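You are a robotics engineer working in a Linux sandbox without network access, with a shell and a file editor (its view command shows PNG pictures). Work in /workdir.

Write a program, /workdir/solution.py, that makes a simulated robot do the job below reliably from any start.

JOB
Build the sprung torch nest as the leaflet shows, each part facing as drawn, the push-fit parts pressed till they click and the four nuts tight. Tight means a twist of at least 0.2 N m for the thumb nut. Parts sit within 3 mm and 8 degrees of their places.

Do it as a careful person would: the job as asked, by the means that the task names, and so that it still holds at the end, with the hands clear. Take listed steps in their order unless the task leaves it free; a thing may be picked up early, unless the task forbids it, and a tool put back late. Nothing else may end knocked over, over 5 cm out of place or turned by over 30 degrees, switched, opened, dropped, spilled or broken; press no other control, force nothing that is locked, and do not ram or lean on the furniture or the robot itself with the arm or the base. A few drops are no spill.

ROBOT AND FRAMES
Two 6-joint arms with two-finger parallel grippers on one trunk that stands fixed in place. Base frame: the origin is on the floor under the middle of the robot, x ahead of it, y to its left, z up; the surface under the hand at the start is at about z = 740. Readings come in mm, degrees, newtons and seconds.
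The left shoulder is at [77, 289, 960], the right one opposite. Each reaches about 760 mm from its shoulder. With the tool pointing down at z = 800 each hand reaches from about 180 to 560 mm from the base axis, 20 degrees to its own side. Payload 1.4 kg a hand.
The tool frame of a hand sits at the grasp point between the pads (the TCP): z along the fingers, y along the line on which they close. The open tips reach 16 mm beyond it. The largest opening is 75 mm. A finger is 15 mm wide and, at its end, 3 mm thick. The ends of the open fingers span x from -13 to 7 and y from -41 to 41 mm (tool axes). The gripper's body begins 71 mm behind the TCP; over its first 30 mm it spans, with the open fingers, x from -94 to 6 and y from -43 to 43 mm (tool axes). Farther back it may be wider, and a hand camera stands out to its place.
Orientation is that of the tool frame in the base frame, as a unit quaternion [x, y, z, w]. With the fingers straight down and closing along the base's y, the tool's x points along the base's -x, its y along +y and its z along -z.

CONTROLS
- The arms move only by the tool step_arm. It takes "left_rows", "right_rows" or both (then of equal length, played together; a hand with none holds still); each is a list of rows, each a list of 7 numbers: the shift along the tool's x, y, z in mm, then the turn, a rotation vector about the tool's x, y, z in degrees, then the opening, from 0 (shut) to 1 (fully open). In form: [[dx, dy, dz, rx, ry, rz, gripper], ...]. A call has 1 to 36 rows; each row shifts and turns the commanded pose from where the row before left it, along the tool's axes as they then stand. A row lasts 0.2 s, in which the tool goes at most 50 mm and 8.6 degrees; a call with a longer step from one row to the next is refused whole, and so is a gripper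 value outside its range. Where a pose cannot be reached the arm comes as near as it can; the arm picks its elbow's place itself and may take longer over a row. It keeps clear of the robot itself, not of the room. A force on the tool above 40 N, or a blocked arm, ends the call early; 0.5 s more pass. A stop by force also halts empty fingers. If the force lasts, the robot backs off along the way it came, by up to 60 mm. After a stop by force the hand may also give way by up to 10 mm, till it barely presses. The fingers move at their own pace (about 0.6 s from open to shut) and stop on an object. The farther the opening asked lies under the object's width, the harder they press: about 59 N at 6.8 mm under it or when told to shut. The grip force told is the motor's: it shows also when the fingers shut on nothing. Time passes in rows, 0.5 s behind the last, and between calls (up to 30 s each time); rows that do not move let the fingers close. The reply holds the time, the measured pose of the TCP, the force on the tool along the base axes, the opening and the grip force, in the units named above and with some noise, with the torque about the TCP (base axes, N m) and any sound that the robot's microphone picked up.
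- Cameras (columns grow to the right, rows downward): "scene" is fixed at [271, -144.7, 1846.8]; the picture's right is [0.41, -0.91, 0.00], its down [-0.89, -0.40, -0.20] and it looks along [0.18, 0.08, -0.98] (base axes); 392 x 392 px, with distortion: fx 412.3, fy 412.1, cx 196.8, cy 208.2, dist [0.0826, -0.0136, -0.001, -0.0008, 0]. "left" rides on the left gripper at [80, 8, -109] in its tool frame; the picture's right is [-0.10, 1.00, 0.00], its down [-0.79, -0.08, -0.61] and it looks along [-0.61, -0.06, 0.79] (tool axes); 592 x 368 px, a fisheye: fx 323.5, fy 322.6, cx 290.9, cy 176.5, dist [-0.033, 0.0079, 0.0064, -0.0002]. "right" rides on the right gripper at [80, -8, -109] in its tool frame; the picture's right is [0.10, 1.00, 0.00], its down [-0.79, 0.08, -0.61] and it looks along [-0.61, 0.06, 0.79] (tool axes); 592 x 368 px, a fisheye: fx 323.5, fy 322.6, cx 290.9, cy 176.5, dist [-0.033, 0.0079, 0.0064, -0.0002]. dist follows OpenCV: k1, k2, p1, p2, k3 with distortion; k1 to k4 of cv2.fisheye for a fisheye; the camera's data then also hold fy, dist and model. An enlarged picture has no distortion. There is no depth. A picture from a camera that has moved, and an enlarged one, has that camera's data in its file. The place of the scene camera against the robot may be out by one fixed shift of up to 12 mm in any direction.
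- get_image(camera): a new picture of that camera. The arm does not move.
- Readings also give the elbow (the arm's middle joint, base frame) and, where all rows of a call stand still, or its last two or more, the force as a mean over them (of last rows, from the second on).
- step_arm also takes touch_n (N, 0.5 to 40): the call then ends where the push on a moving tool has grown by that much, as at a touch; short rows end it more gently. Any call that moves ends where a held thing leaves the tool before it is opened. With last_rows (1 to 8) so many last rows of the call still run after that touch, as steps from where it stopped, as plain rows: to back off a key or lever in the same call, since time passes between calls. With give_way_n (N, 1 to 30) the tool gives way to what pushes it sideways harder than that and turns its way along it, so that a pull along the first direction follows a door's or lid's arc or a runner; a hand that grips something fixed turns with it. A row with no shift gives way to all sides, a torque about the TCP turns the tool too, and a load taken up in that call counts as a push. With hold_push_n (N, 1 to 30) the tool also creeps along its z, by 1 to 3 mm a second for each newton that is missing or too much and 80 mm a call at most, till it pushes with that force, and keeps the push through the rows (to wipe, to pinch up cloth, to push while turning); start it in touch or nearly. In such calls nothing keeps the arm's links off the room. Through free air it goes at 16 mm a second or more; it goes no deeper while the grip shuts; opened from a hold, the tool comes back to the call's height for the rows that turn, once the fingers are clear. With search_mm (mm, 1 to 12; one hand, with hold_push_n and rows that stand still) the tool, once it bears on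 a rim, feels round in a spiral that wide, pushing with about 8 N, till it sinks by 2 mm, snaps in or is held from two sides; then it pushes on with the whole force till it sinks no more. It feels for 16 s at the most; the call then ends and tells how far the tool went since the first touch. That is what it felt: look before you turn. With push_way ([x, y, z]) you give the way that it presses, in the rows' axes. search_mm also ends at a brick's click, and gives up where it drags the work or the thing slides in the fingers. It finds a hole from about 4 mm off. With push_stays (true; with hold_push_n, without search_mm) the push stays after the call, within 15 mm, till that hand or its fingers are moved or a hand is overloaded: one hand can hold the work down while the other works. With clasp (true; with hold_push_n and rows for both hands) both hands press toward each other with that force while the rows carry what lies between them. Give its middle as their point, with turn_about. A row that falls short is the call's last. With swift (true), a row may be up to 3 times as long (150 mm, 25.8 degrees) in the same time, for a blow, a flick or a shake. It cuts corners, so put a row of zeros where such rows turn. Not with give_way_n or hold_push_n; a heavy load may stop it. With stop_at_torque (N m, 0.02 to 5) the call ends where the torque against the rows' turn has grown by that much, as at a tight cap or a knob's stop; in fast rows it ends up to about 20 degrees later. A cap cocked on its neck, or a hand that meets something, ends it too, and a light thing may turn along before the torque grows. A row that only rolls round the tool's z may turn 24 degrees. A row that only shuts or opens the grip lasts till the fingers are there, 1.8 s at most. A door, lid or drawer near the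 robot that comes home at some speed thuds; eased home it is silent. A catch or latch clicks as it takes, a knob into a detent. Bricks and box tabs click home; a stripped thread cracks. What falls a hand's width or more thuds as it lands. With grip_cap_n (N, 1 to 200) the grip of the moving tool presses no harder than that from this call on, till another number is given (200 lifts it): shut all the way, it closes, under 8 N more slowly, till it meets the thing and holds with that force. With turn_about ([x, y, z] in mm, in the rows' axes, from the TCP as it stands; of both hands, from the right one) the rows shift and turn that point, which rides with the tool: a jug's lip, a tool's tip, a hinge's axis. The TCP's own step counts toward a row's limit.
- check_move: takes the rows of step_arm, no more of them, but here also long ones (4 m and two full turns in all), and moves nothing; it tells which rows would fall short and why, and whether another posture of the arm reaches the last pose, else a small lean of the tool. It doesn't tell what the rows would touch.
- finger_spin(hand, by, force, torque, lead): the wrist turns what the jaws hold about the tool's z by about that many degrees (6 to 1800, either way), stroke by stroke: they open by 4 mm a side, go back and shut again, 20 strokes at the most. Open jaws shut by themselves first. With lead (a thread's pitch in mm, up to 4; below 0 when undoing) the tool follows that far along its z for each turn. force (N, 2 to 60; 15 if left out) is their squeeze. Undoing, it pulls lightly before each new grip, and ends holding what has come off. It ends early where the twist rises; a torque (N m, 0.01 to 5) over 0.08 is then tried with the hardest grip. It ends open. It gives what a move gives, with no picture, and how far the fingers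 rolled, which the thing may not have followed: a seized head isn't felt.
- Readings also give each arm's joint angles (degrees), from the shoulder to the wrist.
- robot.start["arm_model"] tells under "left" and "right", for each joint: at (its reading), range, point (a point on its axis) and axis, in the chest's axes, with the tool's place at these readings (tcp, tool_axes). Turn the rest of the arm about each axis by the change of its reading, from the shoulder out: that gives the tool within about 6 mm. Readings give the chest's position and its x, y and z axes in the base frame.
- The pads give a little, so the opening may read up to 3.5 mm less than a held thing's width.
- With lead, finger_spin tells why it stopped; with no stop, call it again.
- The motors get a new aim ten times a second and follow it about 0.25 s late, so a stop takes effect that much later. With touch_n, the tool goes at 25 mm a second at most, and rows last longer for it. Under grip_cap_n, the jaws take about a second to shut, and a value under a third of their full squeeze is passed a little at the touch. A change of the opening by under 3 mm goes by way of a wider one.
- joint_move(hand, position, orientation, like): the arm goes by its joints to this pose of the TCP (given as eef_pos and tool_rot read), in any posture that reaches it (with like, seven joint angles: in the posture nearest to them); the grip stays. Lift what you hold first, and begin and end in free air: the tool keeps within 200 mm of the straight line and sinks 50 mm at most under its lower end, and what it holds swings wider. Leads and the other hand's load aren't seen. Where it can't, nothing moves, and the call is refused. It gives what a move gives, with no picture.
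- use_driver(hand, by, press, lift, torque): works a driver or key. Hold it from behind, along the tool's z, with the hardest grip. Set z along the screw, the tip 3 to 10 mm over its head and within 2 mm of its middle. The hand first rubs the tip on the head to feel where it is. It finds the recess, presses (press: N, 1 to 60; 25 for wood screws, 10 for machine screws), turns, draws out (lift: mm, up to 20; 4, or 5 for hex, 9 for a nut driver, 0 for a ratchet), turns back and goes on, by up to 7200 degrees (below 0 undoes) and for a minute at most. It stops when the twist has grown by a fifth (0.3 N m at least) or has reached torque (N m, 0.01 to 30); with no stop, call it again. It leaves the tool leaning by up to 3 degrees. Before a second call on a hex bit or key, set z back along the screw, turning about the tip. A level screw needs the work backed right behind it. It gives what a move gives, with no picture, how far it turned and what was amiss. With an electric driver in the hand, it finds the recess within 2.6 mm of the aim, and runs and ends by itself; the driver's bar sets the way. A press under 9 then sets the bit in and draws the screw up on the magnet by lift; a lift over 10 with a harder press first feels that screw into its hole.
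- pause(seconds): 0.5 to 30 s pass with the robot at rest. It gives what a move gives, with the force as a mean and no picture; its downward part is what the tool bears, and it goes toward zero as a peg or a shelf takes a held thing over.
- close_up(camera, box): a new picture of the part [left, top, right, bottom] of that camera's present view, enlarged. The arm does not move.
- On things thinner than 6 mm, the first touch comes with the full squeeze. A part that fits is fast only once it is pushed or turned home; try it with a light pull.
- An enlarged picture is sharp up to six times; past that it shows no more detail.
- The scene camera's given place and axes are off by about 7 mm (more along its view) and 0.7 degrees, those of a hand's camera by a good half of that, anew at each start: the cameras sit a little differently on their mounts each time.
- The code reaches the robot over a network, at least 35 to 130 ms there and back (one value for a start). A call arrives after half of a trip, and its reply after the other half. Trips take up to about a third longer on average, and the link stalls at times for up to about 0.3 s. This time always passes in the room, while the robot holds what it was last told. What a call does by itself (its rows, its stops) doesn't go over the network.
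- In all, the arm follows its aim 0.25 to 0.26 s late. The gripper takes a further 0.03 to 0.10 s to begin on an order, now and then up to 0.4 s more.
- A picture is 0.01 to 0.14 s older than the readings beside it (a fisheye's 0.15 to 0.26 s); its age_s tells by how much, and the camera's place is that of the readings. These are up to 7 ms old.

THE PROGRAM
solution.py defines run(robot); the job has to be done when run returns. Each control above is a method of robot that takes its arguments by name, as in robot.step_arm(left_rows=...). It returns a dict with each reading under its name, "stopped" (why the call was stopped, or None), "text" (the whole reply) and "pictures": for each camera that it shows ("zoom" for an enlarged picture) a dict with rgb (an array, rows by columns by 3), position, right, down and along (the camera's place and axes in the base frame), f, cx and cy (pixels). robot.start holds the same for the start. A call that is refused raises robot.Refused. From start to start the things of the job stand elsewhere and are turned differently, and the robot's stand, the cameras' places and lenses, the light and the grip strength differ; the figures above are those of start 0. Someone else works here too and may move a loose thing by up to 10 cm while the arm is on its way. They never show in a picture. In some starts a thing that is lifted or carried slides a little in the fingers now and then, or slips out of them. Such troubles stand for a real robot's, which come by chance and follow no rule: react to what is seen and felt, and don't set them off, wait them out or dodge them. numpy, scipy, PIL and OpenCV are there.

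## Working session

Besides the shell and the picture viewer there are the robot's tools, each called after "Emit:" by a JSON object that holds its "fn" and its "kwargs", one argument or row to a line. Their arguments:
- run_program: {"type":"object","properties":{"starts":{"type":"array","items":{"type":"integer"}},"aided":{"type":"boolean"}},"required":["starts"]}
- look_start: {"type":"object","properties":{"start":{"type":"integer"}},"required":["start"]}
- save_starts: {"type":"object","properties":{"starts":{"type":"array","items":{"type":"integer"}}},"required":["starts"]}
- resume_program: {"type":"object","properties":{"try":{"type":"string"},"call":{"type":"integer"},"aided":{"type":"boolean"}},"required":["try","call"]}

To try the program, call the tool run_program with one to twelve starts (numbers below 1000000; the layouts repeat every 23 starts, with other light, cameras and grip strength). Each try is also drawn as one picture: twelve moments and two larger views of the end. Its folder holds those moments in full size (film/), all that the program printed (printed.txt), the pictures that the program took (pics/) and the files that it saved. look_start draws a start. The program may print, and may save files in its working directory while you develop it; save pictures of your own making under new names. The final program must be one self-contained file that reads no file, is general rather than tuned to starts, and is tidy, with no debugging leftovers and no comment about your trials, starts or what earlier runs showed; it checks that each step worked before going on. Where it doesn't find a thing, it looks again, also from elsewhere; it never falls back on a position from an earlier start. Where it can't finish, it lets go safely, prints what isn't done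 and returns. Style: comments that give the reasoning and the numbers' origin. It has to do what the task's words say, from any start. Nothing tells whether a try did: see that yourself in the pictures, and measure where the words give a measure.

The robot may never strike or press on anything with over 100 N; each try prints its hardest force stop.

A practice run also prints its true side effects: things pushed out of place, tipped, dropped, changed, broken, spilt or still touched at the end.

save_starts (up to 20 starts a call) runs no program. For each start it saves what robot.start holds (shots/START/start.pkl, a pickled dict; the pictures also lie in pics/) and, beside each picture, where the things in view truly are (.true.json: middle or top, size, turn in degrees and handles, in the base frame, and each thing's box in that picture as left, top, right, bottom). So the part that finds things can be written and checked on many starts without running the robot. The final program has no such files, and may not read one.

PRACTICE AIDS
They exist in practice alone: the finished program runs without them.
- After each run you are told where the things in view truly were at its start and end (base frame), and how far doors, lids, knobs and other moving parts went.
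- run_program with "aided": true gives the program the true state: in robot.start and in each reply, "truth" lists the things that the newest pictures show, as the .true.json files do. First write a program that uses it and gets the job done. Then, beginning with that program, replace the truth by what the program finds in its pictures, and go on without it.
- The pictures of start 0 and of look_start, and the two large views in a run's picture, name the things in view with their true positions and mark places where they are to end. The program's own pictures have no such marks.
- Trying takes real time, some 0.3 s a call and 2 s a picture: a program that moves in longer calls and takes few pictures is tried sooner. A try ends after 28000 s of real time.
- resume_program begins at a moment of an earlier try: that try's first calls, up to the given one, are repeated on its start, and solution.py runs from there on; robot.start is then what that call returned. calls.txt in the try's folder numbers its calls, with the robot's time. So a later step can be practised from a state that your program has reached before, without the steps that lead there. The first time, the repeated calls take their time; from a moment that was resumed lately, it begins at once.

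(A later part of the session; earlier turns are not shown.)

Emit:
{"fn": "run_program", "kwargs": {
  "starts": [23,24,25,26,27,28,29,30,31,32,33,34]
}}

```text
start 23: the program ran to its end; ended at 1881 s after 897 calls; force stops 0; side effects: none; picture: runs/041_start23/film.png
truly, at the start (base frame, mm): nest base middle [568.0, -118.0, 779.0], turned -15.0 degrees; die spring middle [494.0, 36.0, 755.0], turned 37.0 degrees; die spring middle [428.0, 33.0, 755.0], turned 30.0 degrees; die spring middle [441.0, 253.0, 755.0], turned -19.0 degrees; die spring middle [423.0, 174.0, 755.0], turned -50.0 degrees; nest plate middle [652.0, 125.0, 751.0], turned 83.0 degrees; guide bush middle [513.0, 157.0, 748.0], turned 137.0 degrees; guide bush middle [323.0, -301.0, 748.0], turned 117.0 degrees; guide bush middle [358.0, -47.0, 748.0], turned -50.0 degrees; guide bush middle [769.0, -387.0, 748.0], turned 160.0 degrees; limit switch middle [364.0, -171.0, 755.0], turned 149.0 degrees; stop buffer middle [352.0, 53.0, 753.0], turned -92.0 degrees; stop buffer middle [562.0, 9.0, 753.0], turned -65.0 degrees; thumb nut middle [689.0, -297.0, 747.0], turned -32.0 degrees; thumb nut middle [498.0, -293.0, 747.0], turned 167.0 degrees; thumb nut middle [633.0, -247.0, 747.0], turned -175.0 degrees
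truly, at the end (base frame, mm): nest base middle [568.0, -118.0, 779.0], turned -15.0 degrees; die spring middle [641.0, -173.0, 773.0], turned 4.0 degrees; die spring middle [493.0, -62.0, 773.0], turned -135.0 degrees; nest plate middle [568.0, -118.0, 799.0], turned -16.0 degrees; guide bush middle [642.0, -173.0, 796.0], turned 101.0 degrees; guide bush middle [660.0, -108.0, 796.0], turned -149.0 degrees; guide bush middle [476.0, -128.0, 796.0], turned -66.0 degrees; guide bush middle [494.0, -62.0, 796.0], turned -160.0 degrees; thumb nut middle [476.0, -345.0, 747.0], turned 3.0 degrees; thumb nut middle [689.0, -297.0, 747.0], turned -32.0 degrees; thumb nut middle [498.0, -293.0, 747.0], turned 167.0 degrees; thumb nut middle [633.0, -247.0, 747.0], turned -175.0 degrees; sensor unit middle [289.0, -153.0, 749.0], turned 164.0 degrees; nest ring middle [567.0, -345.0, 749.0], turned 5.0 degrees; holder tube middle [446.0, -285.0, 796.0], turned -178.0 degrees; sealing washer middle [490.0, 405.0, 744.0], turned -90.0 degrees

start 24: the program ran to its end; ended at 2546 s after 1367 calls; force stops 0; side effects: none; picture: runs/041_start24/film.png
truly, at the start (base frame, mm): nest base middle [543.0, -113.0, 779.0], turned -91.0 degrees; die spring middle [379.0, 61.0, 755.0], turned -97.0 degrees; die spring middle [646.0, -22.0, 755.0], turned -93.0 degrees; die spring middle [551.0, 169.0, 755.0], turned -172.0 degrees; die spring middle [402.0, -20.0, 755.0], turned 103.0 degrees; nest plate middle [659.0, 138.0, 751.0], turned -91.0 degrees; guide bush middle [391.0, -169.0, 748.0], turned 155.0 degrees; guide bush middle [447.0, -108.0, 748.0], turned -63.0 degrees; guide bush middle [401.0, -348.0, 748.0], turned 88.0 degrees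; guide bush middle [447.0, -319.0, 748.0], turned -106.0 degrees; limit switch middle [457.0, 220.0, 755.0], turned 74.0 degrees; stop buffer middle [448.0, 123.0, 753.0], turned 162.0 degrees; stop buffer middle [455.0, 31.0, 753.0], turned 102.0 degrees; thumb nut middle [652.0, -421.0, 747.0], turned 158.0 degrees; thumb nut middle [290.0, -274.0, 747.0], turned -134.0 degrees; thumb nut middle [459.0, -259.0, 747.0], turned 179.0 degrees
truly, at the end (base frame, mm): nest base middle [543.0, -113.0, 779.0], turned -91.0 degrees; die spring middle [511.0, -27.0, 773.0], turned -118.0 degrees; die spring middle [508.0, -198.0, 773.0], turned 73.0 degrees; nest plate middle [543.0, -113.0, 798.0], turned -91.0 degrees; guide bush middle [511.0, -26.0, 796.0], turned 161.0 degrees; guide bush middle [508.0, -198.0, 796.0], turned -67.0 degrees; guide bush middle [576.0, -199.0, 796.0], turned -97.0 degrees; limit switch middle [543.0, -113.0, 773.0], turned -91.0 degrees; stop buffer middle [544.0, -61.0, 771.0], turned 92.0 degrees; thumb nut middle [576.0, -199.0, 811.0], turned 174.0 degrees; thumb nut middle [579.0, -27.0, 811.0], turned -16.0 degrees; thumb nut middle [511.0, -26.0, 811.0], turned 136.0 degrees; thumb nut middle [508.0, -198.0, 811.0], turned 57.0 degrees; sensor unit middle [538.0, -113.0, 805.0], turned -91.0 degrees; nest ring middle [542.0, -165.0, 805.0], turned -7.0 degrees; holder tube middle [447.0, -75.0, 796.0], turned -82.0 degrees

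start 25: the program ran to its end; ended at 2661 s after 1169 calls; force stops 1, the hardest at 40 N; side effects: none; picture: runs/041_start25/film.png
truly, at the start (base frame, mm): nest base middle [600.0, -55.0, 779.0], turned -90.0 degrees; die spring middle [476.0, 158.0, 755.0], turned 128.0 degrees; die spring middle [414.0, 82.0, 755.0], turned 54.0 degrees; die spring middle [602.0, 124.0, 755.0], turned 35.0 degrees; die spring middle [362.0, 192.0, 755.0], turned -140.0 degrees; nest plate middle [718.0, 162.0, 751.0], turned -91.0 degrees; guide bush middle [379.0, -41.0, 748.0], turned 30.0 degrees; guide bush middle [526.0, -268.0, 748.0], turned -60.0 degrees; guide bush middle [516.0, -214.0, 748.0], turned 134.0 degrees; guide bush middle [429.0, -87.0, 748.0], turned -149.0 degrees; limit switch middle [714.0, -315.0, 755.0], turned -64.0 degrees; stop buffer middle [543.0, 318.0, 753.0], turned 13.0 degrees; stop buffer middle [561.0, 181.0, 753.0], turned 88.0 degrees; thumb nut middle [428.0, -212.0, 747.0], turned 143.0 degrees; thumb nut middle [702.0, 28.0, 747.0], turned -10.0 degrees; thumb nut middle [484.0, 36.0, 747.0], turned -34.0 degrees
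truly, at the end (base frame, mm): nest base middle [600.0, -55.0, 779.0], turned -90.0 degrees; die spring middle [566.0, 32.0, 773.0], turned 119.0 degrees; die spring middle [566.0, -141.0, 773.0], turned 24.0 degrees; die spring middle [635.0, 31.0, 773.0], turned 24.0 degrees; nest plate middle [600.0, -55.0, 799.0], turned -90.0 degrees; guide bush middle [634.0, 31.0, 796.0], turned 50.0 degrees; guide bush middle [634.0, -141.0, 796.0], turned -40.0 degrees; guide bush middle [566.0, -141.0, 796.0], turned 144.0 degrees; guide bush middle [566.0, 31.0, 796.0], turned -131.0 degrees; stop buffer middle [600.0, -107.0, 771.0], turned -147.0 degrees; thumb nut middle [513.0, 34.0, 747.0], turned 165.0 degrees; thumb nut middle [587.0, 255.0, 747.0], turned 30.0 degrees; thumb nut middle [566.0, 31.0, 812.0], turned -160.0 degrees; thumb nut middle [342.0, -209.0, 747.0], turned 16.0 degrees; sensor unit middle [317.0, 101.0, 749.0], turned -121.0 degrees; nest ring middle [693.0, -242.0, 749.0], turned 94.0 degrees

start 26: the program ran to its end; ended at 1456 s after 733 calls; force stops 1, the hardest at 40 N; side effects: none; picture: runs/041_start26/film.png
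truly, at the start (base frame, mm): nest base middle [573.0, -147.0, 779.0], turned -94.0 degrees; die spring middle [441.0, 141.0, 755.0], turned -16.0 degrees; die spring middle [518.0, 76.0, 755.0], turned -9.0 degrees; die spring middle [359.0, 38.0, 755.0], turned 78.0 degrees; die spring middle [459.0, -20.0, 755.0], turned -89.0 degrees; nest plate middle [656.0, 145.0, 751.0], turned 94.0 degrees; guide bush middle [383.0, -89.0, 748.0], turned -55.0 degrees; guide bush middle [667.0, -75.0, 748.0], turned -80.0 degrees; guide bush middle [335.0, -464.0, 748.0], turned -103.0 degrees; guide bush middle [393.0, -408.0, 748.0], turned 130.0 degrees; limit switch middle [285.0, -31.0, 755.0], turned 89.0 degrees; stop buffer middle [489.0, 221.0, 753.0], turned -111.0 degrees; stop buffer middle [622.0, 2.0, 753.0], turned 86.0 degrees; thumb nut middle [535.0, -407.0, 747.0], turned 64.0 degrees; thumb nut middle [373.0, -325.0, 747.0], turned 83.0 degrees; thumb nut middle [728.0, -379.0, 747.0], turned 20.0 degrees
truly, at the end (base frame, mm): nest base middle [573.0, -147.0, 779.0], turned -94.0 degrees; die spring middle [545.0, -59.0, 773.0], turned 53.0 degrees; die spring middle [532.0, -230.0, 773.0], turned -124.0 degrees; nest plate middle [572.0, -147.0, 799.0], turned -94.0 degrees; guide bush middle [545.0, -59.0, 796.0], turned -69.0 degrees; guide bush middle [532.0, -231.0, 796.0], turned -127.0 degrees; guide bush middle [335.0, -464.0, 748.0], turned -103.0 degrees; guide bush middle [600.0, -236.0, 796.0], turned -134.0 degrees; thumb nut middle [535.0, -407.0, 747.0], turned 64.0 degrees; thumb nut middle [373.0, -325.0, 747.0], turned 83.0 degrees; thumb nut middle [728.0, -379.0, 747.0], turned 20.0 degrees; thumb nut middle [442.0, -191.0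, 747.0], turned 171.0 degrees; sensor unit middle [427.0, -137.0, 749.0], turned 1.0 degrees; nest ring middle [328.0, -192.0, 749.0], turned -47.0 degrees; holder tube middle [684.0, -199.0, 796.0], turned 58.0 degrees; switch button middle [460.0, 405.0, 747.0], turned -90.0 degrees

start 27: the program ran to its end; ended at 2069 s after 1098 calls; force stops 0; side effects: none; picture: runs/041_start27/film.png
truly, at the start (base frame, mm): nest base middle [564.0, -64.0, 779.0], turned -97.0 degrees; die spring middle [570.0, 102.0, 755.0], turned 162.0 degrees; die spring middle [335.0, -61.0, 755.0], turned -17.0 degrees; die spring middle [400.0, -32.0, 755.0], turned 158.0 degrees; die spring middle [488.0, 102.0, 755.0], turned -151.0 degrees; nest plate middle [622.0, 235.0, 751.0], turned 92.0 degrees; guide bush middle [358.0, -135.0, 748.0], turned -156.0 degrees; guide bush middle [674.0, -207.0, 748.0], turned 54.0 degrees; guide bush middle [667.0, 13.0, 748.0], turned 169.0 degrees; guide bush middle [450.0, -250.0, 748.0], turned 113.0 degrees; limit switch middle [448.0, -126.0, 755.0], turned 58.0 degrees; stop buffer middle [378.0, 173.0, 753.0], turned 164.0 degrees; stop buffer middle [393.0, 16.0, 753.0], turned -16.0 degrees; thumb nut middle [432.0, -325.0, 747.0], turned 92.0 degrees; thumb nut middle [546.0, -220.0, 747.0], turned 44.0 degrees; thumb nut middle [623.0, -269.0, 747.0], turned 143.0 degrees
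truly, at the end (base frame, mm): nest base middle [564.0, -64.0, 779.0], turned -98.0 degrees; die spring middle [542.0, 25.0, 773.0], turned 155.0 degrees; die spring middle [518.0, -146.0, 773.0], turned -44.0 degrees; die spring middle [609.0, 16.0, 773.0], turned 168.0 degrees; nest plate middle [563.0, -65.0, 798.0], turned -98.0 degrees; guide bush middle [541.0, 25.0, 796.0], turned -157.0 degrees; guide bush middle [586.0, -154.0, 796.0], turned 55.0 degrees; guide bush middle [608.0, 16.0, 796.0], turned 145.0 degrees; guide bush middle [518.0, -145.0, 796.0], turned 112.0 degrees; thumb nut middle [609.0, 16.0, 811.0], turned 102.0 degrees; thumb nut middle [541.0, 25.0, 811.0], turned -5.0 degrees; thumb nut middle [518.0, -145.0, 811.0], turned 98.0 degrees; thumb nut middle [586.0, -154.0, 811.0], turned 148.0 degrees; sensor unit middle [559.0, -64.0, 805.0], turned -97.0 degrees; nest ring middle [556.0, -116.0, 805.0], turned -141.0 degrees; holder tube middle [570.0, -13.0, 852.0], turned -101.0 degrees

start 28: the program ran to its end; ended at 2368 s after 1250 calls; force stops 0; side effects: none; picture: runs/041_start28/film.png
truly, at the start (base frame, mm): nest base middle [532.0, -78.0, 779.0], turned -90.0 degrees; die spring middle [338.0, -10.0, 755.0], turned 102.0 degrees; die spring middle [533.0, 212.0, 755.0], turned -20.0 degrees; die spring middle [403.0, -183.0, 755.0], turned 40.0 degrees; die spring middle [293.0, 9.0, 755.0], turned 136.0 degrees; nest plate middle [639.0, 202.0, 751.0], turned 71.0 degrees; guide bush middle [423.0, -12.0, 748.0], turned 15.0 degrees; guide bush middle [588.0, -315.0, 748.0], turned 91.0 degrees; guide bush middle [499.0, -271.0, 748.0], turned -134.0 degrees; guide bush middle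 [682.0, -279.0, 748.0], turned 123.0 degrees; limit switch middle [690.0, -97.0, 755.0], turned -53.0 degrees; stop buffer middle [401.0, 49.0, 753.0], turned -160.0 degrees; stop buffer middle [465.0, 144.0, 753.0], turned -125.0 degrees; thumb nut middle [465.0, -346.0, 747.0], turned -161.0 degrees; thumb nut middle [371.0, -331.0, 747.0], turned 81.0 degrees; thumb nut middle [317.0, -242.0, 747.0], turned -136.0 degrees
truly, at the end (base frame, mm): nest base middle [532.0, -78.0, 779.0], turned -90.0 degrees; die spring middle [498.0, 9.0, 773.0], turned 121.0 degrees; die spring middle [497.0, -164.0, 773.0], turned 105.0 degrees; nest plate middle [532.0, -78.0, 798.0], turned -90.0 degrees; guide bush middle [499.0, 8.0, 796.0], turned 2.0 degrees; guide bush middle [565.0, -164.0, 796.0], turned 158.0 degrees; guide bush middle [497.0, -164.0, 796.0], turned -117.0 degrees; guide bush middle [567.0, 8.0, 796.0], turned -178.0 degrees; thumb nut middle [497.0, -163.0, 811.0], turned 165.0 degrees; thumb nut middle [565.0, -164.0, 811.0], turned 45.0 degrees; thumb nut middle [567.0, 8.0, 817.0], turned 35.0 degrees; thumb nut middle [499.0, 9.0, 811.0], turned 170.0 degrees; sensor unit middle [426.0, 228.0, 749.0], turned -120.0 degrees; nest ring middle [660.0, -187.0, 749.0], turned -157.0 degrees; holder tube middle [400.0, -421.0, 796.0], turned -95.0 degrees; switch button middle [460.0, 405.0, 747.0], turned -90.0 degrees

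start 29: the program ran to its end; ended at 1294 s after 630 calls; force stops 1, the hardest at 40 N; side effects: nf plate is still touched; picture: runs/041_start29/film.png
truly, at the start (base frame, mm): nest base middle [561.0, -76.0, 779.0], turned -87.0 degrees; die spring middle [745.0, 186.0, 755.0], turned -100.0 degrees; die spring middle [349.0, 189.0, 755.0], turned -160.0 degrees; die spring middle [359.0, 28.0, 755.0], turned 108.0 degrees; die spring middle [555.0, 133.0, 755.0], turned 57.0 degrees; nest plate middle [658.0, 165.0, 751.0], turned -90.0 degrees; guide bush middle [363.0, -124.0, 748.0], turned -23.0 degrees; guide bush middle [600.0, -366.0, 748.0], turned -115.0 degrees; guide bush middle [333.0, -46.0, 748.0], turned -68.0 degrees; guide bush middle [429.0, -121.0, 748.0], turned -41.0 degrees; limit switch middle [445.0, 297.0, 755.0], turned 51.0 degrees; stop buffer middle [409.0, 46.0, 753.0], turned -18.0 degrees; stop buffer middle [441.0, -19.0, 753.0], turned 112.0 degrees; thumb nut middle [626.0, -264.0, 747.0], turned 116.0 degrees; thumb nut middle [302.0, -184.0, 747.0], turned 42.0 degrees; thumb nut middle [327.0, -365.0, 747.0], turned -81.0 degrees
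truly, at the end (base frame, mm): nest base middle [561.0, -76.0, 779.0], turned -87.0 degrees; die spring middle [591.0, 12.0, 773.0], turned -128.0 degrees; die spring middle [600.0, -160.0, 773.0], turned 133.0 degrees; die spring middle [523.0, 8.0, 773.0], turned 89.0 degrees; die spring middle [531.0, -164.0, 773.0], turned 20.0 degrees; nest plate middle [308.0, 267.0, 970.0], turned -90.0 degrees; guide bush middle [363.0, -124.0, 748.0], turned -23.0 degrees; guide bush middle [600.0, -366.0, 748.0], turned -115.0 degrees; guide bush middle [333.0, -46.0, 748.0], turned -68.0 degrees; guide bush middle [429.0, -121.0, 748.0], turned -41.0 degrees; limit switch middle [561.0, -76.0, 773.0], turned -86.0 degrees; stop buffer middle [564.0, -128.0, 771.0], turned -46.0 degrees; stop buffer middle [559.0, -24.0, 771.0], turned 104.0 degrees; thumb nut middle [626.0, -264.0, 747.0], turned 116.0 degrees; thumb nut middle [302.0, -184.0, 747.0], turned 42.0 degrees; thumb nut middle [327.0, -365.0, 747.0], turned -81.0 degrees

start 30: the program ran to its end; ended at 983 s after 519 calls; force stops 0; side effects: nf plate is still touched; picture: runs/041_start30/film.png
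truly, at the start (base frame, mm): nest base middle [526.0, -160.0, 779.0], turned -92.0 degrees; die spring middle [419.0, 56.0, 755.0], turned 105.0 degrees; die spring middle [449.0, -2.0, 755.0], turned -143.0 degrees; die spring middle [465.0, 142.0, 755.0], turned -97.0 degrees; die spring middle [660.0, -90.0, 755.0], turned 65.0 degrees; nest plate middle [640.0, 91.0, 751.0], turned -93.0 degrees; guide bush middle [421.0, -278.0, 748.0], turned -21.0 degrees; guide bush middle [580.0, -457.0, 748.0], turned -105.0 degrees; guide bush middle [486.0, -436.0, 748.0], turned -64.0 degrees; guide bush middle [686.0, -184.0, 748.0], turned 122.0 degrees; limit switch middle [372.0, -282.0, 755.0], turned 172.0 degrees; stop buffer middle [520.0, -5.0, 753.0], turned -65.0 degrees; stop buffer middle [415.0, 191.0, 753.0], turned 0.0 degrees; thumb nut middle [396.0, -466.0, 747.0], turned 19.0 degrees; thumb nut middle [302.0, -208.0, 747.0], turned 158.0 degrees; thumb nut middle [632.0, -255.0, 747.0], turned -83.0 degrees
truly, at the end (base frame, mm): nest base middle [526.0, -160.0, 779.0], turned -92.0 degrees; die spring middle [495.0, -73.0, 773.0], turned 83.0 degrees; die spring middle [488.0, -244.0, 773.0], turned -175.0 degrees; die spring middle [563.0, -76.0, 773.0], turned -119.0 degrees; die spring middle [557.0, -247.0, 773.0], turned 52.0 degrees; nest plate middle [291.0, 267.0, 967.0], turned -89.0 degrees; guide bush middle [421.0, -278.0, 748.0], turned -21.0 degrees; guide bush middle [580.0, -457.0, 748.0], turned -105.0 degrees; guide bush middle [486.0, -436.0, 748.0], turned -64.0 degrees; guide bush middle [686.0, -184.0, 748.0], turned 122.0 degrees; limit switch middle [526.0, -160.0, 773.0], turned -93.0 degrees; stop buffer middle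 [528.0, -108.0, 771.0], turned -68.0 degrees; stop buffer middle [524.0, -212.0, 771.0], turned -43.0 degrees; thumb nut middle [396.0, -466.0, 747.0], turned 19.0 degrees; thumb nut middle [302.0, -208.0, 747.0], turned 158.0 degrees; thumb nut middle [632.0, -255.0, 747.0], turned -83.0 degrees

start 31: the program ran to its end; ended at 2318 s after 1194 calls; force stops 0; side effects: none; picture: runs/041_start31/film.png
truly, at the start (base frame, mm): nest base middle [550.0, -105.0, 779.0], turned -90.0 degrees; die spring middle [642.0, 14.0, 755.0], turned -133.0 degrees; die spring middle [435.0, 256.0, 755.0], turned 128.0 degrees; die spring middle [523.0, 47.0, 755.0], turned -157.0 degrees; die spring middle [533.0, 234.0, 755.0], turned -123.0 degrees; nest plate middle [660.0, 165.0, 751.0], turned 92.0 degrees; guide bush middle [304.0, -184.0, 748.0], turned -36.0 degrees; guide bush middle [409.0, -271.0, 748.0], turned -110.0 degrees; guide bush middle [457.0, -360.0, 748.0], turned 139.0 degrees; guide bush middle [473.0, -296.0, 748.0], turned -115.0 degrees; limit switch middle [405.0, 104.0, 755.0], turned 111.0 degrees; stop buffer middle [479.0, 48.0, 753.0], turned 106.0 degrees; stop buffer middle [411.0, -170.0, 753.0], turned 172.0 degrees; thumb nut middle [662.0, -249.0, 747.0], turned -24.0 degrees; thumb nut middle [460.0, -84.0, 747.0], turned -96.0 degrees; thumb nut middle [464.0, -163.0, 747.0], turned 148.0 degrees
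truly, at the end (base frame, mm): nest base middle [550.0, -105.0, 779.0], turned -90.0 degrees; die spring middle [516.0, -19.0, 773.0], turned -157.0 degrees; nest plate middle [549.0, -105.0, 798.0], turned -90.0 degrees; guide bush middle [515.0, -19.0, 796.0], turned -116.0 degrees; guide bush middle [583.0, -19.0, 796.0], turned 180.0 degrees; thumb nut middle [584.0, -191.0, 817.0], turned 160.0 degrees; thumb nut middle [516.0, -19.0, 811.0], turned -102.0 degrees; thumb nut middle [516.0, -191.0, 811.0], turned 138.0 degrees; thumb nut middle [582.0, -250.0, 747.0], turned 155.0 degrees; sensor unit middle [239.0, 74.0, 749.0], turned -72.0 degrees; nest ring middle [540.0, -289.0, 749.0], turned 21.0 degrees; holder tube middle [570.0, -411.0, 796.0], turned -51.0 degrees; switch button middle [460.0, 405.0, 747.0], turned -90.0 degrees; sealing washer middle [490.0, 355.0, 744.0], turned -90.0 degrees; diffuser tube middle [455.0, 460.0, 764.0], turned -90.0 degrees; lantern globe middle [533.0, 433.0, 802.0], turned -90.0 degrees

start 32: the program ran to its end; ended at 1170 s after 601 calls; force stops 1, the hardest at 40 N; side effects: none; picture: runs/041_start32/film.png
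truly, at the start (base frame, mm): nest base middle [609.0, -117.0, 779.0], turned -86.0 degrees; die spring middle [514.0, 78.0, 755.0], turned 126.0 degrees; die spring middle [451.0, -9.0, 755.0], turned -82.0 degrees; die spring middle [567.0, 218.0, 755.0], turned -7.0 degrees; die spring middle [361.0, 152.0, 755.0], turned 71.0 degrees; nest plate middle [700.0, 120.0, 751.0], turned -90.0 degrees; guide bush middle [741.0, -441.0, 748.0], turned -8.0 degrees; guide bush middle [374.0, -124.0, 748.0], turned 20.0 degrees; guide bush middle [634.0, -266.0, 748.0], turned -94.0 degrees; guide bush middle [445.0, -318.0, 748.0], turned -41.0 degrees; limit switch middle [514.0, 19.0, 755.0], turned 15.0 degrees; stop buffer middle [494.0, -89.0, 753.0], turned -19.0 degrees; stop buffer middle [411.0, 137.0, 753.0], turned 54.0 degrees; thumb nut middle [726.0, -202.0, 747.0], turned 146.0 degrees; thumb nut middle [582.0, -299.0, 747.0], turned -143.0 degrees; thumb nut middle [513.0, -442.0, 747.0], turned 22.0 degrees
truly, at the end (base frame, mm): nest base middle [609.0, -117.0, 779.0], turned -86.0 degrees; die spring middle [569.0, -34.0, 773.0], turned 113.0 degrees; die spring middle [581.0, -205.0, 773.0], turned -108.0 degrees; nest plate middle [609.0, -117.0, 799.0], turned -86.0 degrees; guide bush middle [569.0, -33.0, 796.0], turned 6.0 degrees; guide bush middle [581.0, -205.0, 796.0], turned -80.0 degrees; guide bush middle [649.0, -200.0, 796.0], turned -27.0 degrees; thumb nut middle [508.0, -350.0, 747.0], turned 126.0 degrees; thumb nut middle [582.0, -299.0, 747.0], turned -143.0 degrees; thumb nut middle [513.0, -442.0, 747.0], turned 22.0 degrees; thumb nut middle [393.0, -260.0, 747.0], turned -53.0 degrees; sensor unit middle [525.0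, 139.0, 749.0], turned -25.0 degrees; nest ring middle [468.0, -213.0, 749.0], turned 157.0 degrees; holder tube middle [598.0, -422.0, 796.0], turned 111.0 degrees; switch button middle [510.0, 405.0, 747.0], turned -90.0 degrees; sealing washer middle [540.0, 355.0, 744.0], turned -90.0 degrees

start 33: the program ran to its end; ended at 771 s after 384 calls; force stops 0; side effects: none; picture: runs/041_start33/film.png
truly, at the start (base frame, mm): nest base middle [539.0, -57.0, 779.0], turned -89.0 degrees; die spring middle [649.0, -15.0, 755.0], turned -32.0 degrees; die spring middle [443.0, -3.0, 755.0], turned -16.0 degrees; die spring middle [383.0, 177.0, 755.0], turned -73.0 degrees; die spring middle [426.0, 238.0, 755.0], turned -53.0 degrees; nest plate middle [629.0, 202.0, 751.0], turned -82.0 degrees; guide bush middle [587.0, -359.0, 748.0], turned -28.0 degrees; guide bush middle [667.0, -396.0, 748.0], turned 162.0 degrees; guide bush middle [407.0, -114.0, 748.0], turned -53.0 degrees; guide bush middle [755.0, -298.0, 748.0], turned 142.0 degrees; limit switch middle [449.0, -280.0, 755.0], turned 128.0 degrees; stop buffer middle [674.0, -68.0, 753.0], turned 93.0 degrees; stop buffer middle [435.0, 65.0, 753.0], turned -154.0 degrees; thumb nut middle [418.0, -202.0, 747.0], turned -128.0 degrees; thumb nut middle [511.0, -245.0, 747.0], turned -9.0 degrees; thumb nut middle [444.0, -65.0, 747.0], turned -66.0 degrees
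truly, at the end (base frame, mm): nest base middle [539.0, -57.0, 779.0], turned -89.0 degrees; die spring middle [649.0, -15.0, 755.0], turned -32.0 degrees; die spring middle [443.0, -3.0, 755.0], turned -16.0 degrees; die spring middle [383.0, 177.0, 755.0], turned -73.0 degrees; die spring middle [426.0, 238.0, 755.0], turned -53.0 degrees; nest plate middle [629.0, 202.0, 751.0], turned -82.0 degrees; guide bush middle [587.0, -359.0, 748.0], turned -28.0 degrees; guide bush middle [667.0, -396.0, 748.0], turned 162.0 degrees; guide bush middle [407.0, -114.0, 748.0], turned -53.0 degrees; guide bush middle [755.0, -298.0, 748.0], turned 142.0 degrees; limit switch middle [582.0, -301.0, 755.0], turned -52.0 degrees; stop buffer middle [674.0, -68.0, 753.0], turned 93.0 degrees; stop buffer middle [435.0, 65.0, 753.0], turned -154.0 degrees; thumb nut middle [419.0, -191.0, 747.0], turned -133.0 degrees; thumb nut middle [511.0, -245.0, 747.0], turned -9.0 degrees; thumb nut middle [444.0, -65.0, 747.0], turned -66.0 degrees

start 34: the program ran to its end; ended at 1022 s after 513 calls; force stops 1, the hardest at 40 N; side effects: none; picture: runs/041_start34/film.png
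truly, at the start (base frame, mm): nest base middle [551.0, -52.0, 779.0], turned -97.0 degrees; die spring middle [444.0, -208.0, 755.0], turned -159.0 degrees; die spring middle [590.0, 309.0, 755.0], turned 91.0 degrees; die spring middle [549.0, -228.0, 755.0], turned 26.0 degrees; die spring middle [412.0, 228.0, 755.0], turned 14.0 degrees; nest plate middle [668.0, 224.0, 751.0], turned -93.0 degrees; guide bush middle [416.0, -71.0, 748.0], turned -18.0 degrees; guide bush middle [614.0, -200.0, 748.0], turned 60.0 degrees; guide bush middle [420.0, -255.0, 748.0], turned -14.0 degrees; guide bush middle [596.0, -273.0, 748.0], turned 48.0 degrees; limit switch middle [538.0, 118.0, 755.0], turned 171.0 degrees; stop buffer middle [433.0, 58.0, 753.0], turned -160.0 degrees; stop buffer middle [322.0, -10.0, 753.0], turned -25.0 degrees; thumb nut middle [319.0, -251.0, 747.0], turned 79.0 degrees; thumb nut middle [368.0, -267.0, 747.0], turned -142.0 degrees; thumb nut middle [677.0, -49.0, 747.0], turned 143.0 degrees
truly, at the end (base frame, mm): nest base middle [551.0, -52.0, 779.0], turned -97.0 degrees; die spring middle [528.0, 38.0, 773.0], turned -138.0 degrees; die spring middle [574.0, -142.0, 773.0], turned -47.0 degrees; nest plate middle [551.0, -52.0, 799.0], turned -97.0 degrees; guide bush middle [528.0, 38.0, 796.0], turned -6.0 degrees; guide bush middle [507.0, -133.0, 796.0], turned 69.0 degrees; guide bush middle [420.0, -255.0, 748.0], turned -14.0 degrees; guide bush middle [514.0, -241.0, 751.0], turned -166.0 degrees; limit switch middle [551.0, -52.0, 773.0], turned -97.0 degrees; thumb nut middle [319.0, -251.0, 747.0], turned 79.0 degrees; thumb nut middle [368.0, -267.0, 747.0], turned -142.0 degrees; thumb nut middle [527.0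, 226.0, 747.0], turned -165.0 degrees; thumb nut middle [493.0, -255.0, 747.0], turned -147.0 degrees; sensor unit middle [462.0, 172.0, 749.0], turned 124.0 degrees; nest ring middle [478.0, -377.0, 749.0], turned 93.0 degrees; holder tube middle [665.0, -318.0, 796.0], turned 95.0 degrees
```

```bash
cd /workdir; for s in 23 24 25 26 27 28 29 30 31 32 33 34; do echo "== $s"; grep -E "^Trouble|^core\.|Error|END" runs/041_start$s/out.txt | cut -c1-150 | sed 's/; the commanded pose.*//' | uniq -c; done
```

```text
== 23
      1 Trouble with the stop buffer: the stop buffer is not where it was seen
      1 Trouble with the thumb nut: the thumb nut is not where it was seen
      3 Trouble while clearing up: the nest is not to be seen
      1 Trouble with the thumb nut: the thumb nut is not where it was seen
      3 Trouble while clearing up: the nest is not to be seen
      1 Trouble with the thumb nut: the thumb nut is not where it was seen
      3 Trouble while clearing up: the nest is not to be seen
      1 Trouble with the thumb nut: the thumb nut is not where it was seen
      3 Trouble while clearing up: the nest is not to be seen
      1 Trouble with the thumb nut: the thumb nut is not where it was seen
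      3 Trouble while clearing up: the nest is not to be seen
      1 Trouble with the thumb nut: the thumb nut is not where it was seen
      3 Trouble while clearing up: the nest is not to be seen
      1 Trouble with the thumb nut: the thumb nut is not where it was seen
      3 Trouble while clearing up: the nest is not to be seen
      1 core.Trouble: many tries did not fit the thumb nut
      1 [897 1881s r3060 c415] END ['thumb nut', 'thumb nut', 'thumb nut', 'thumb nut', 'sensor', 'ring', 'tube']
== 24
      1 Trouble with the guide bush: the guide bush is not where it was seen
      1 Trouble with the tube: the tube does not go on
      1 Trouble with the tube: the nest is not where it was
      5 Trouble with the tube: no tube is to be seen
      1 core.Trouble: many tries did not fit the tube
      1 [1367 2546s r4980 c234] END ['tube']
== 25
      1 Trouble with the limit switch: the fingers closed on 39 mm, not on the sensor
      1 Trouble with the limit switch: stopped in row 6 (left hand): the force on the tool passed its limit at 40 N (the readings are from after the stop); th
      1 Trouble with the thumb nut: the thumb nut is not on its post
      3 Trouble while clearing up: the nest is not to be seen
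      6 Trouble with the thumb nut: the thumb nut does not go on
      1 core.Trouble: many tries did not fit the thumb nut
      1 [1169 2661s r6651 c370] END ['thumb nut', 'thumb nut', 'thumb nut', 'thumb nut', 'sensor', 'ring', 'tube']
== 26
      1 Trouble with the stop buffer: the stop buffer stands 0.4 mm above its seat and has not clicked
      1 Trouble with the guide bush: stopped in row 3 (right hand): the force on the tool passed its limit at 40 N (the readings are from after the stop); the
      1 Trouble with the guide bush: no guide bush is to be seen
      3 Trouble with the guide bush: the guide bush is not where it was seen
      1 Trouble while clearing up: the nest is not to be seen
      3 Trouble with the guide bush: the guide bush is not where it was seen
      1 core.Trouble: many tries did not fit the guide bush
      1 [733 1456s r2273 c171] END ['guide bush', 'thumb nut', 'thumb nut', 'thumb nut', 'thumb nut', 'sensor', 'ring', 'tube']
== 27
      1 Trouble with the plate: stopped in row 36 (left hand): the held thing left the tool
      1 [1098 2069s r4411 c197] END []
== 28
      1 Trouble with the thumb nut: the thumb nut is not on its post
      2 Trouble with the thumb nut: no thumb nut is to be seen
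      1 Trouble while clearing up: the nest is not to be seen
      1 Trouble with the thumb nut: no thumb nut is to be seen
      1 Trouble while clearing up: the nest is not to be seen
      2 Trouble with the thumb nut: no thumb nut is to be seen
      2 Trouble while clearing up: the nest is not to be seen
      1 Trouble with the thumb nut: no thumb nut is to be seen
      1 core.Trouble: many tries did not fit the thumb nut
      1 [1250 2368s r4253 c235] END ['thumb nut', 'sensor', 'ring', 'tube']
== 29
      1 Trouble with the limit switch: stopped in row 1 (right hand): the force on the tool passed its limit at 40 N (the readings are from after the stop); t
      1 Trouble with the limit switch: the fingers closed on 41 mm, not on the sensor
      2 Trouble with the plate: the plate is not where it was seen
      5 Trouble with the plate: no plate is to be seen
      1 core.Trouble: many tries did not fit the plate
      1 [630 1294s r2087 c176] END ['plate', 'guide bush', 'guide bush', 'guide bush', 'guide bush', 'thumb nut', 'thumb nut', 'thumb nut', 'thumb nut', 'sens
== 30
      1 Trouble with the plate: the plate is not where it was seen
      6 Trouble with the plate: no plate is to be seen
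      1 core.Trouble: many tries did not fit the plate
      1 [519 983s r1757 c122] END ['plate', 'guide bush', 'guide bush', 'guide bush', 'guide bush', 'thumb nut', 'thumb nut', 'thumb nut', 'thumb nut', 'senso
== 31
      1 Trouble with the thumb nut: the thumb nut is not on its post
      6 Trouble with the thumb nut: the thumb nut does not go on
      1 core.Trouble: many tries did not fit the thumb nut
      1 [1194 2318s r5150 c267] END ['thumb nut', 'thumb nut', 'sensor', 'ring', 'tube']
== 32
      1 Trouble with the limit switch: stopped in row 15 (right hand): the force on the tool passed its limit at 40 N (the readings are from after the stop); 
      1 Trouble with the guide bush: the fingers closed on 0 mm, not on the guide bush
      2 Trouble with the guide bush: the guide bush is not where it was seen
      1 Trouble with the guide bush: no guide bush is to be seen
      1 Trouble with the guide bush: the guide bush is not where it was seen
      1 Trouble with the guide bush: no guide bush is to be seen
      1 Trouble with the guide bush: the guide bush is not where it was seen
      1 core.Trouble: many tries did not fit the guide bush
      1 [601 1170s r1917 c146] END ['guide bush', 'thumb nut', 'thumb nut', 'thumb nut', 'thumb nut', 'sensor', 'ring', 'tube']
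== 33
      2 Trouble with the limit switch: the limit switch is not where it was seen
      5 Trouble with the limit switch: no limit switch is to be seen
      1 core.Trouble: many tries did not fit the limit switch
      1 [384 771s r1312 c113] END ['limit switch', 'stop buffer', 'stop buffer', 'red spring', 'red spring', 'blue spring', 'blue spring', 'plate', 'guide bus
== 34
      1 Trouble with the limit switch: the thumb nut is not where it was seen
      1 Trouble with the guide bush: stopped in row 3 (right hand): the force on the tool passed its limit at 40 N (the readings are from after the stop); the
      1 Trouble with the guide bush: the fingers closed on 0 mm, not on the guide bush
      1 Trouble with the guide bush: the guide bush is not where it was seen
      1 Trouble with the guide bush: the fingers closed on 0 mm, not on the guide bush
      2 Trouble with the guide bush: the guide bush is not where it was seen
      2 Trouble with the guide bush: the fingers closed on 0 mm, not on the guide bush
      1 core.Trouble: many tries did not fit the guide bush
      1 [513 1022s r1852 c150] END ['guide bush', 'guide bush', 'thumb nut', 'thumb nut', 'thumb nut', 'thumb nut', 'sensor', 'ring', 'tube']
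```

```bash
cd /workdir; python3 dev/lg.py 041_start29 0 420| cut -c1-330 | grep -v -E "buffer|spring"; echo; python3 dev/lg.py 041_start30 150 330| cut -c1-330; echo;  python3 dev/lg.py 041_start27 150 330| grep -i -A3 plate | cut -c1-330
```

```text
22 38s stock 19 way sensor [696. -20.] inf 7.4 sensor 7.4
22 38s sensor left [500. 225.] (688,-15) h-30 t56 (490,227) h-10 t56 | L0.83
25 63s sensor right [475. 200.] (687,-33) h44 t47 (470,194) h50 t47 | L0.79
28 76s sensor left [500. 225.] (689,-10) h-45 t56 (491,231) h-10 t56 | L0.64
31 88s sensor right [475. 200.] (679,-28) h41 t47 (470,194) h50 t47 | L0.76
Trouble with the limit switch: stopped in row 1 (right hand): the force on the tool passed its limit at 40 N (the readings are from after the stop); the commanded pose is now the measured one way sensor [692.65 -20.05] inf 8.1 sensor 8.1
40 115s sensor left [500. 225.] (683,-16) h-45 t56 (490,223) h-10 t56 | L0.72
Trouble with the limit switch: the fingers closed on 41 mm, not on the sensor nest 0.82 [ 1.4  0.  -1.5 -0.2 -0.2 -0. ]
69 173s stock 19 way sensor [692. -20.] inf 6.0 sensor 6.0
69 173s sensor right [475. 200.] (684,-23) h20 t47 (470,194) h50 t47 | L0.79
71 186s sensor right [450. 175.] (684,-27) h44 t50 (443,169) h40 t50 | L0.74 h0.78/2.5 put down [-2.1  4.8  2.9  0.9  0.   0.3]
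83 211s limit switch left last (432,286) h90 t35 (549,-73) h-37 t35 | L0.81
86 227s limit switch left [475. 100.] (431,294) h51 t40 (470,104) h-40 t40 | L0.90 h0.80/1.6 put down [-1.6 -1.9 -0.7 -0.3  0.2  0. ]
96 250s limit switch right last (469,96) h50 t30 (548,-76) h3 t30 | L0.79 (3.1,1.5,c13.6,1°) peck heard: snap (0.0,0.2,c-6.4,1°)♪snap SEATED s0.54/1.5 E0.71/z0.7
265 588s plate left [300. 100.] (644,166) h-0 t35 (296,96) h40 t35 | L0.75 h0.83/2.0 put down [-5.  -1.4  0.4 -0.2  0.3 -0.1]
281 627s plate right last (292,100) h40 t30 (549,-77) h3 t30 | L0.08
Trouble with the plate: the plate is not where it was seen nest 0.77 [ 2.2 -1.1 -2.6 -0.1 -0.3  0.1]
307 677s stock 19
307 677s plate left [300. 100.] (356,128) h39 t10 (300,100) h20 t10 | L0.70 put down [-2.3 -2.6  0.1 -0.4  0.4 -0.1]
320 706s plate left [300. 100.] (296,101) h20 t10 (300,100) h20 t10 | L0.73 put down [-2.1 -1.6  0.3 -0.4  0.5 -0.1]
332 722s plate left [300. 100.] (298,101) h20 t10 (300,100) h20 t10 | L0.29
Trouble with the plate: the plate is not where it was seen nest 0.78 [-2.4  0.5 -1.9  0.1 -0.2  0.1]
357 764s stock 17
383 812s stock 18
Trouble with the plate: no plate is to be seen nest 0.74 [ 2.2 -0.5 -2.  -0.2 -0.2 -0.1]
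406 858s stock 17
Trouble with the plate: no plate is to be seen
Trouble with the plate: no plate is to be seen
Trouble with the plate: no plate is to be seen
Trouble with the plate: no plate is to be seen
Traceback (most recent call last):
core.Trouble: many tries did not fit the plate

 (-1.7,-0.1,c-18.3,2°) down-0.8 SEATED E0.70/z0.1
158 316s plate left [375.  75.] (639,91) h-2 t40 (370,79) h-40 t40 | L0.67 put down [ 0.7 -1.3 -1.  -0.1 -0.1  0.1]
172 350s plate left [375.  75.] (373,75) h-40 t10 (375,75) h10 t10 | L0.26
Trouble with the plate: the plate is not where it was seen nest 0.72 [ 4.7  2.7 -4.2  0.4 -0.6 -0.5]
197 393s stock 18
223 440s stock 18
Trouble with the plate: no plate is to be seen nest 0.69 [-0.9 -0.  -3.9  0.7 -0.6  0.1]
246 482s stock 18
272 530s stock 18
Trouble with the plate: no plate is to be seen nest 0.71 [ 2.  -0.7 -5.4  0.7 -0.5 -0.3]
295 572s stock 18
321 620s stock 18
Trouble with the plate: no plate is to be seen
Trouble with the plate: no plate is to be seen
Trouble with the plate: no plate is to be seen
Trouble with the plate: no plate is to be seen
Traceback (most recent call last):
core.Trouble: many tries did not fit the plate

188 388s plate left [300.  50.] (620,238) h2 t30 (299,55) h-80 t30 | L0.73
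Trouble with the plate: stopped in row 36 (left hand): the held thing left the tool; the commanded pose is now the measured one nest 0.77 [ 0.8  0.1 -2.   0.6 -0.1  0.1]
222 456s stock 19
222 456s plate right last (302,49) h100 t30 (563,-64) h-7 t30 | L0.81 (0.7,-0.4,c11.8,1°) peck (1.4,-1.5,c-22.2,1°) (1.3,-0.9,c-26.4,0°) worst 1.6 (0.2,0.4,c-26.0,0°) worst 0.5 SEATED E0.68/z0.1
249 506s guide bush right last (356,-134) h30 t30 (542,23) h32 t30 | L0.94 (1.3,-1.3,c12.2,1°) peck (0.3,0.3,c-19.1,1°) down-0.0 P7:-0.4 P12:-1.5 SEATED E0.89/z-0.2
269 545s guide bush right last (450,-248) h10 t18 (520,-145) h12 t18 | L0.91 (1.8,0.6,c15.2,1°) peck (0.5,0.0,c-18.7,2°) down5.1 wriggled 7 [ 1.2  0.1 -0.9 -0.1 -0.  -0.2] [-5.2, -1.4, 2.1] P7:-1.5 P12:-2.5 SEATED E0.85/z-0.0
296 596s guide bush right last (670,-205) h10 t35 (584,-155) h13 t35 | L0.89 (0.5,0.6,c13.9,1°) peck (-0.5,-0.1,c-17.2,1°) down-0.6 P7:-1.5 P12:-2.6 SEATED E0.94/z0.1
```

```bash
cd /workdir; for s in 29 25; do grep -E "leg sensor|locate sensor|at grasp|width|Trouble|in hand sensor" runs/041_start$s/out.txt | head -n 22 | sed 's/q\[[^]]*\]//g; s/\[0\.[0-9 .]*\]//' | cut -c1-150; echo; done;  python3 dev/lg.py 041_start25 0 130| cut -c1-250;  python3 dev/lg.py 041_start32 0 70| cut -c1-250
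```

```text
[22 38s r106 c20] leg sensor left [500. 225.] (688,-15) h-30 t56  (490,227) h-10 t56 
[25 63s r139 c21] locate sensor  [-3.01 -7.49  2.56] z 2.6 yaw -46 lean 2.2
[25 63s r143 c23] leg sensor right [475. 200.] (687,-33) h44 t47  (470,194) h50 t47 
[28 76s r159 c23] locate sensor  [-0.38  8.08 -0.39] z 2.2 yaw 135 lean 0.7
[28 76s r164 c25] leg sensor left [500. 225.] (689,-10) h-45 t56  (491,231) h-10 t56 
[31 88s r179 c26] locate sensor  [-7.02 -2.87  2.43] z 4.6 yaw -49 lean 1.2
[31 88s r180 c27] leg sensor right [475. 200.] (679,-28) h41 t47  (470,194) h50 t47 
[34 100s r194 c27] locate sensor  [ 7.06  2.22 -2.37] z 2.2 yaw -45 lean 0.6
[36 105s r199 c27]   at grasp [-25.9  -2.5 -16.    1.1  -4.   -1.4] [ 5.98  2.46 29.82]
Trouble with the limit switch: stopped in row 1 (right hand): the force on the tool passed its limit at 40 N (the readings are from after the stop); t
[40 115s r216 c32] leg sensor left [500. 225.] (683,-16) h-45 t56  (490,223) h-10 t56 
[42 124s r227 c32] locate sensor  [-1.34 -4.78  0.27] z 2.5 yaw -47 lean 2.6
[44 129s r232 c32]   at grasp [ 0.9 -0.   1.7  0.2  0.4 -0. ] [ 0.75 -0.54 -1.71]
[45 131s r235 c32]   width 41.2 49.0
Trouble with the limit switch: the fingers closed on 41 mm, not on the sensor
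[69 173s r323 c42] leg sensor right [475. 200.] (684,-23) h20 t47  (470,194) h50 t47 
[71 186s r340 c44] locate sensor  [-1.24 -1.46  0.97] z 1.0 yaw -46 lean 0.5
[71 186s r342 c45] leg sensor right [450. 175.] (684,-27) h44 t50  (443,169) h40 t50 
[73 192s r349 c46] locate sensor  [-2.02  0.96  1.13] z 2.1 yaw -46 lean 0.7
[75 196s r353 c46]   at grasp [ 3.5 -0.2  1.6 -0.   0.2  0.2] [-0.6  -0.83 -3.69]
[77 201s r358 c46]   at grasp [-3.7 -2.5 -0.9  0.2 -0.3 -0. ] [ 2.97 -0.59  3.4 ]
[78 202s r359 c46]   width 25.8 27.0

[29 64s r136 c19]   at grasp [ 0.2 -0.7  1.5  0.  -0.  -0.1] [ 1.23 -0.43 -1.1 ]
[30 65s r138 c19]   width 40.5 42.0
[35 76s r165 c21] leg sensor right [475. 225.] (716,-125) h30 t53  (469,218) h50 t53 
[37 85s r179 c24] locate sensor  [ 0.62 10.72  0.72] z 0.7 yaw -141 lean 2.4
[37 85s r180 c25] leg sensor right [475. 225.] (715,-112) h39 t53  (466,221) h50 t53 
[39 90s r188 c25] locate sensor  [ 0.54 -1.89 -0.34] z 0.4 yaw -140 lean 0.5
[41 94s r193 c25]   at grasp [-13.6  -4.   -3.6   0.5  -1.5  -0.8] [ 6.71  0.35 13.04]
[43 98s r198 c25]   at grasp [10.8  1.7  2.8 -0.4  1.4  0.3] [ -4.37  -1.45 -10.3 ]
[44 100s r200 c25]   width 39.4 49.0
Trouble with the limit switch: the fingers closed on 39 mm, not on the sensor
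[94 189s r348 c36] leg sensor right [300. 100.] (716,-121) h30 t53  (295,92) h60 t53 
[96 199s r361 c38] locate sensor  [-1.28 13.49  1.35] z 1.3 yaw -145 lean 2.4
[96 199s r362 c39] leg sensor right [300. 100.] (713,-104) h35 t53  (292,94) h60 t53 
[98 204s r368 c39] locate sensor  [-1.31  0.09 -0.18] z 1.2 yaw -144 lean 0.8
[100 208s r372 c39]   at grasp [-1.3 -1.4  0.2  0.3 -0.1 -0.1] [ 1.6  -0.53  0.94]
[101 210s r374 c39]   width 47.7 49.0
[103 217s r388 c40] in hand sensor 0.83 [-0.7 -0.2 -1.2 -0.5 -1.1 -0. ]
Trouble with the limit switch: stopped in row 6 (left hand): the force on the tool passed its limit at 40 N (the readings are from after the stop); th
[117 267s r452 c54]   at grasp [ 0.8 -0.4  0.1  0.   0.1  0.3] [-0.82 -0.18 -0.46]
[118 268s r454 c54]   width 17.9 19.0
[127 294s r496 c62]   at grasp [ 3.6  0.4  2.5 -0.3  0.1  0.2] [ 0.2   0.44 -4.38]
[129 300s r501 c62]   at grasp [-1.7  1.2  0.5 -0.4 -0.5  0.4] [ 1.82 -0.29  1.06]


22 37s stock 19 way sensor [ 724. -120.] inf inf tube 5.3 L0.87 slot 345 51.4 7.0
25 53s tube right [300. 100.] (719,-181) h15 t53 (295,92) h60 t53 | L0.83 h0.96/1.9 put down [ 2.8  2.8  2.9  0.7 -0.7  0. ] way sensor [ 724. -120.] 27.9 3.3 sensor 3.3
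35 76s sensor right [475. 225.] (716,-125) h30 t53 (469,218) h50 t53 | L0.78
37 85s sensor right [475. 225.] (715,-112) h39 t53 (466,221) h50 t53 | L0.62
Trouble with the limit switch: the fingers closed on 39 mm, not on the sensor nest 0.81 [-0.9 -1.6 -2.8 -0.3  0.3 -0. ]
68 141s stock 18
94 189s stock 18 way sensor [ 724. -116.] inf 2.5 sensor 2.5
94 189s sensor right [300. 100.] (716,-121) h30 t53 (295,92) h60 t53 | L0.82
96 199s sensor right [300. 100.] (713,-104) h35 t53 (292,94) h60 t53 | L0.59 put down [-2.7  5.   1.5  0.   2.1 -0.8] way thumb nut [684.  20.] inf 7.2 thumb nut 7.2
106 224s thumb nut left [575. 250.] (679,28) h-60 t54 (566,252) h-10 t54 | L0.83
Trouble with the limit switch: stopped in row 6 (left hand): the force on the tool passed its limit at 40 N (the readings are from after the stop); the commanded pose is now the measured one way thumb nut [692.91  17.1 ] inf 19.1 red spring 12.9
113 252s red spring left [450. 250.] (585,117) h-20 t25 (446,251) h-10 t25 | L0.85 put down [-6.1  2.5 -2.3  0.3  1.   0.1] way thumb nut [692.91  17.1 ] inf 10.9 thumb nut 10.9
123 277s thumb nut left [575. 250.] (687,24) h-50 t53 (566,252) h-10 t53 | L0.88
Trouble with the thumb nut: the thumb nut is not on its post
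Trouble while clearing up: the nest is not to be seen
Trouble while clearing up: the nest is not to be seen
Trouble while clearing up: the nest is not to be seen
Trouble with the thumb nut: the thumb nut does not go on
Trouble with the thumb nut: the thumb nut does not go on
Trouble with the thumb nut: the thumb nut does not go on
Trouble with the thumb nut: the thumb nut does not go on
Trouble with the thumb nut: the thumb nut does not go on
Trouble with the thumb nut: the thumb nut does not go on
Traceback (most recent call last):
core.Trouble: many tries did not fit the thumb nut

21 35s stock 19 way thumb nut [ 712. -196.] inf 4.0 thumb nut 4.0
21 35s thumb nut right [ 500. -350.] (705,-197) h10 t40 (493,-349) h-10 t40 | L0.94
Trouble with the limit switch: stopped in row 15 (right hand): the force on the tool passed its limit at 40 N (the readings are from after the stop); the commanded pose is now the measured one way thumb nut [ 719.11 -199.69] inf 4.4 thumb nut 4.4
29 74s thumb nut right [ 500. -350.] (712,-201) h10 t44 (493,-349) h-10 t44 | L0.92 put down [-2.7  1.4 -2.9 -0.   0.4  0.1]
41 102s limit switch right last (496,17) h40 t30 (596,-117) h14 t30 | L0.82
43 112s limit switch right last (506,19) h105 t30 (596,-116) h4 t30 | L0.85 (0.3,1.7,c15.0,1°) peck heard: snap (0.1,0.6,c-6.3,1°)♪snap SEATED E0.70/z0.7
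62 151s stop buffer right last (480,-90) h30 t30 (593,-66) h34 t30 | L0.98 (-0.7,-1.2,c13.7,1°) peck
Trouble with the guide bush: the fingers closed on 0 mm, not on the guide bush
Trouble with the guide bush: the guide bush is not where it was seen
Trouble with the guide bush: the guide bush is not where it was seen
Trouble with the guide bush: no guide bush is to be seen
Trouble with the guide bush: the guide bush is not where it was seen
Trouble with the guide bush: no guide bush is to be seen
Trouble with the guide bush: the guide bush is not where it was seen
Traceback (most recent call last):
core.Trouble: many tries did not fit the guide bush
```

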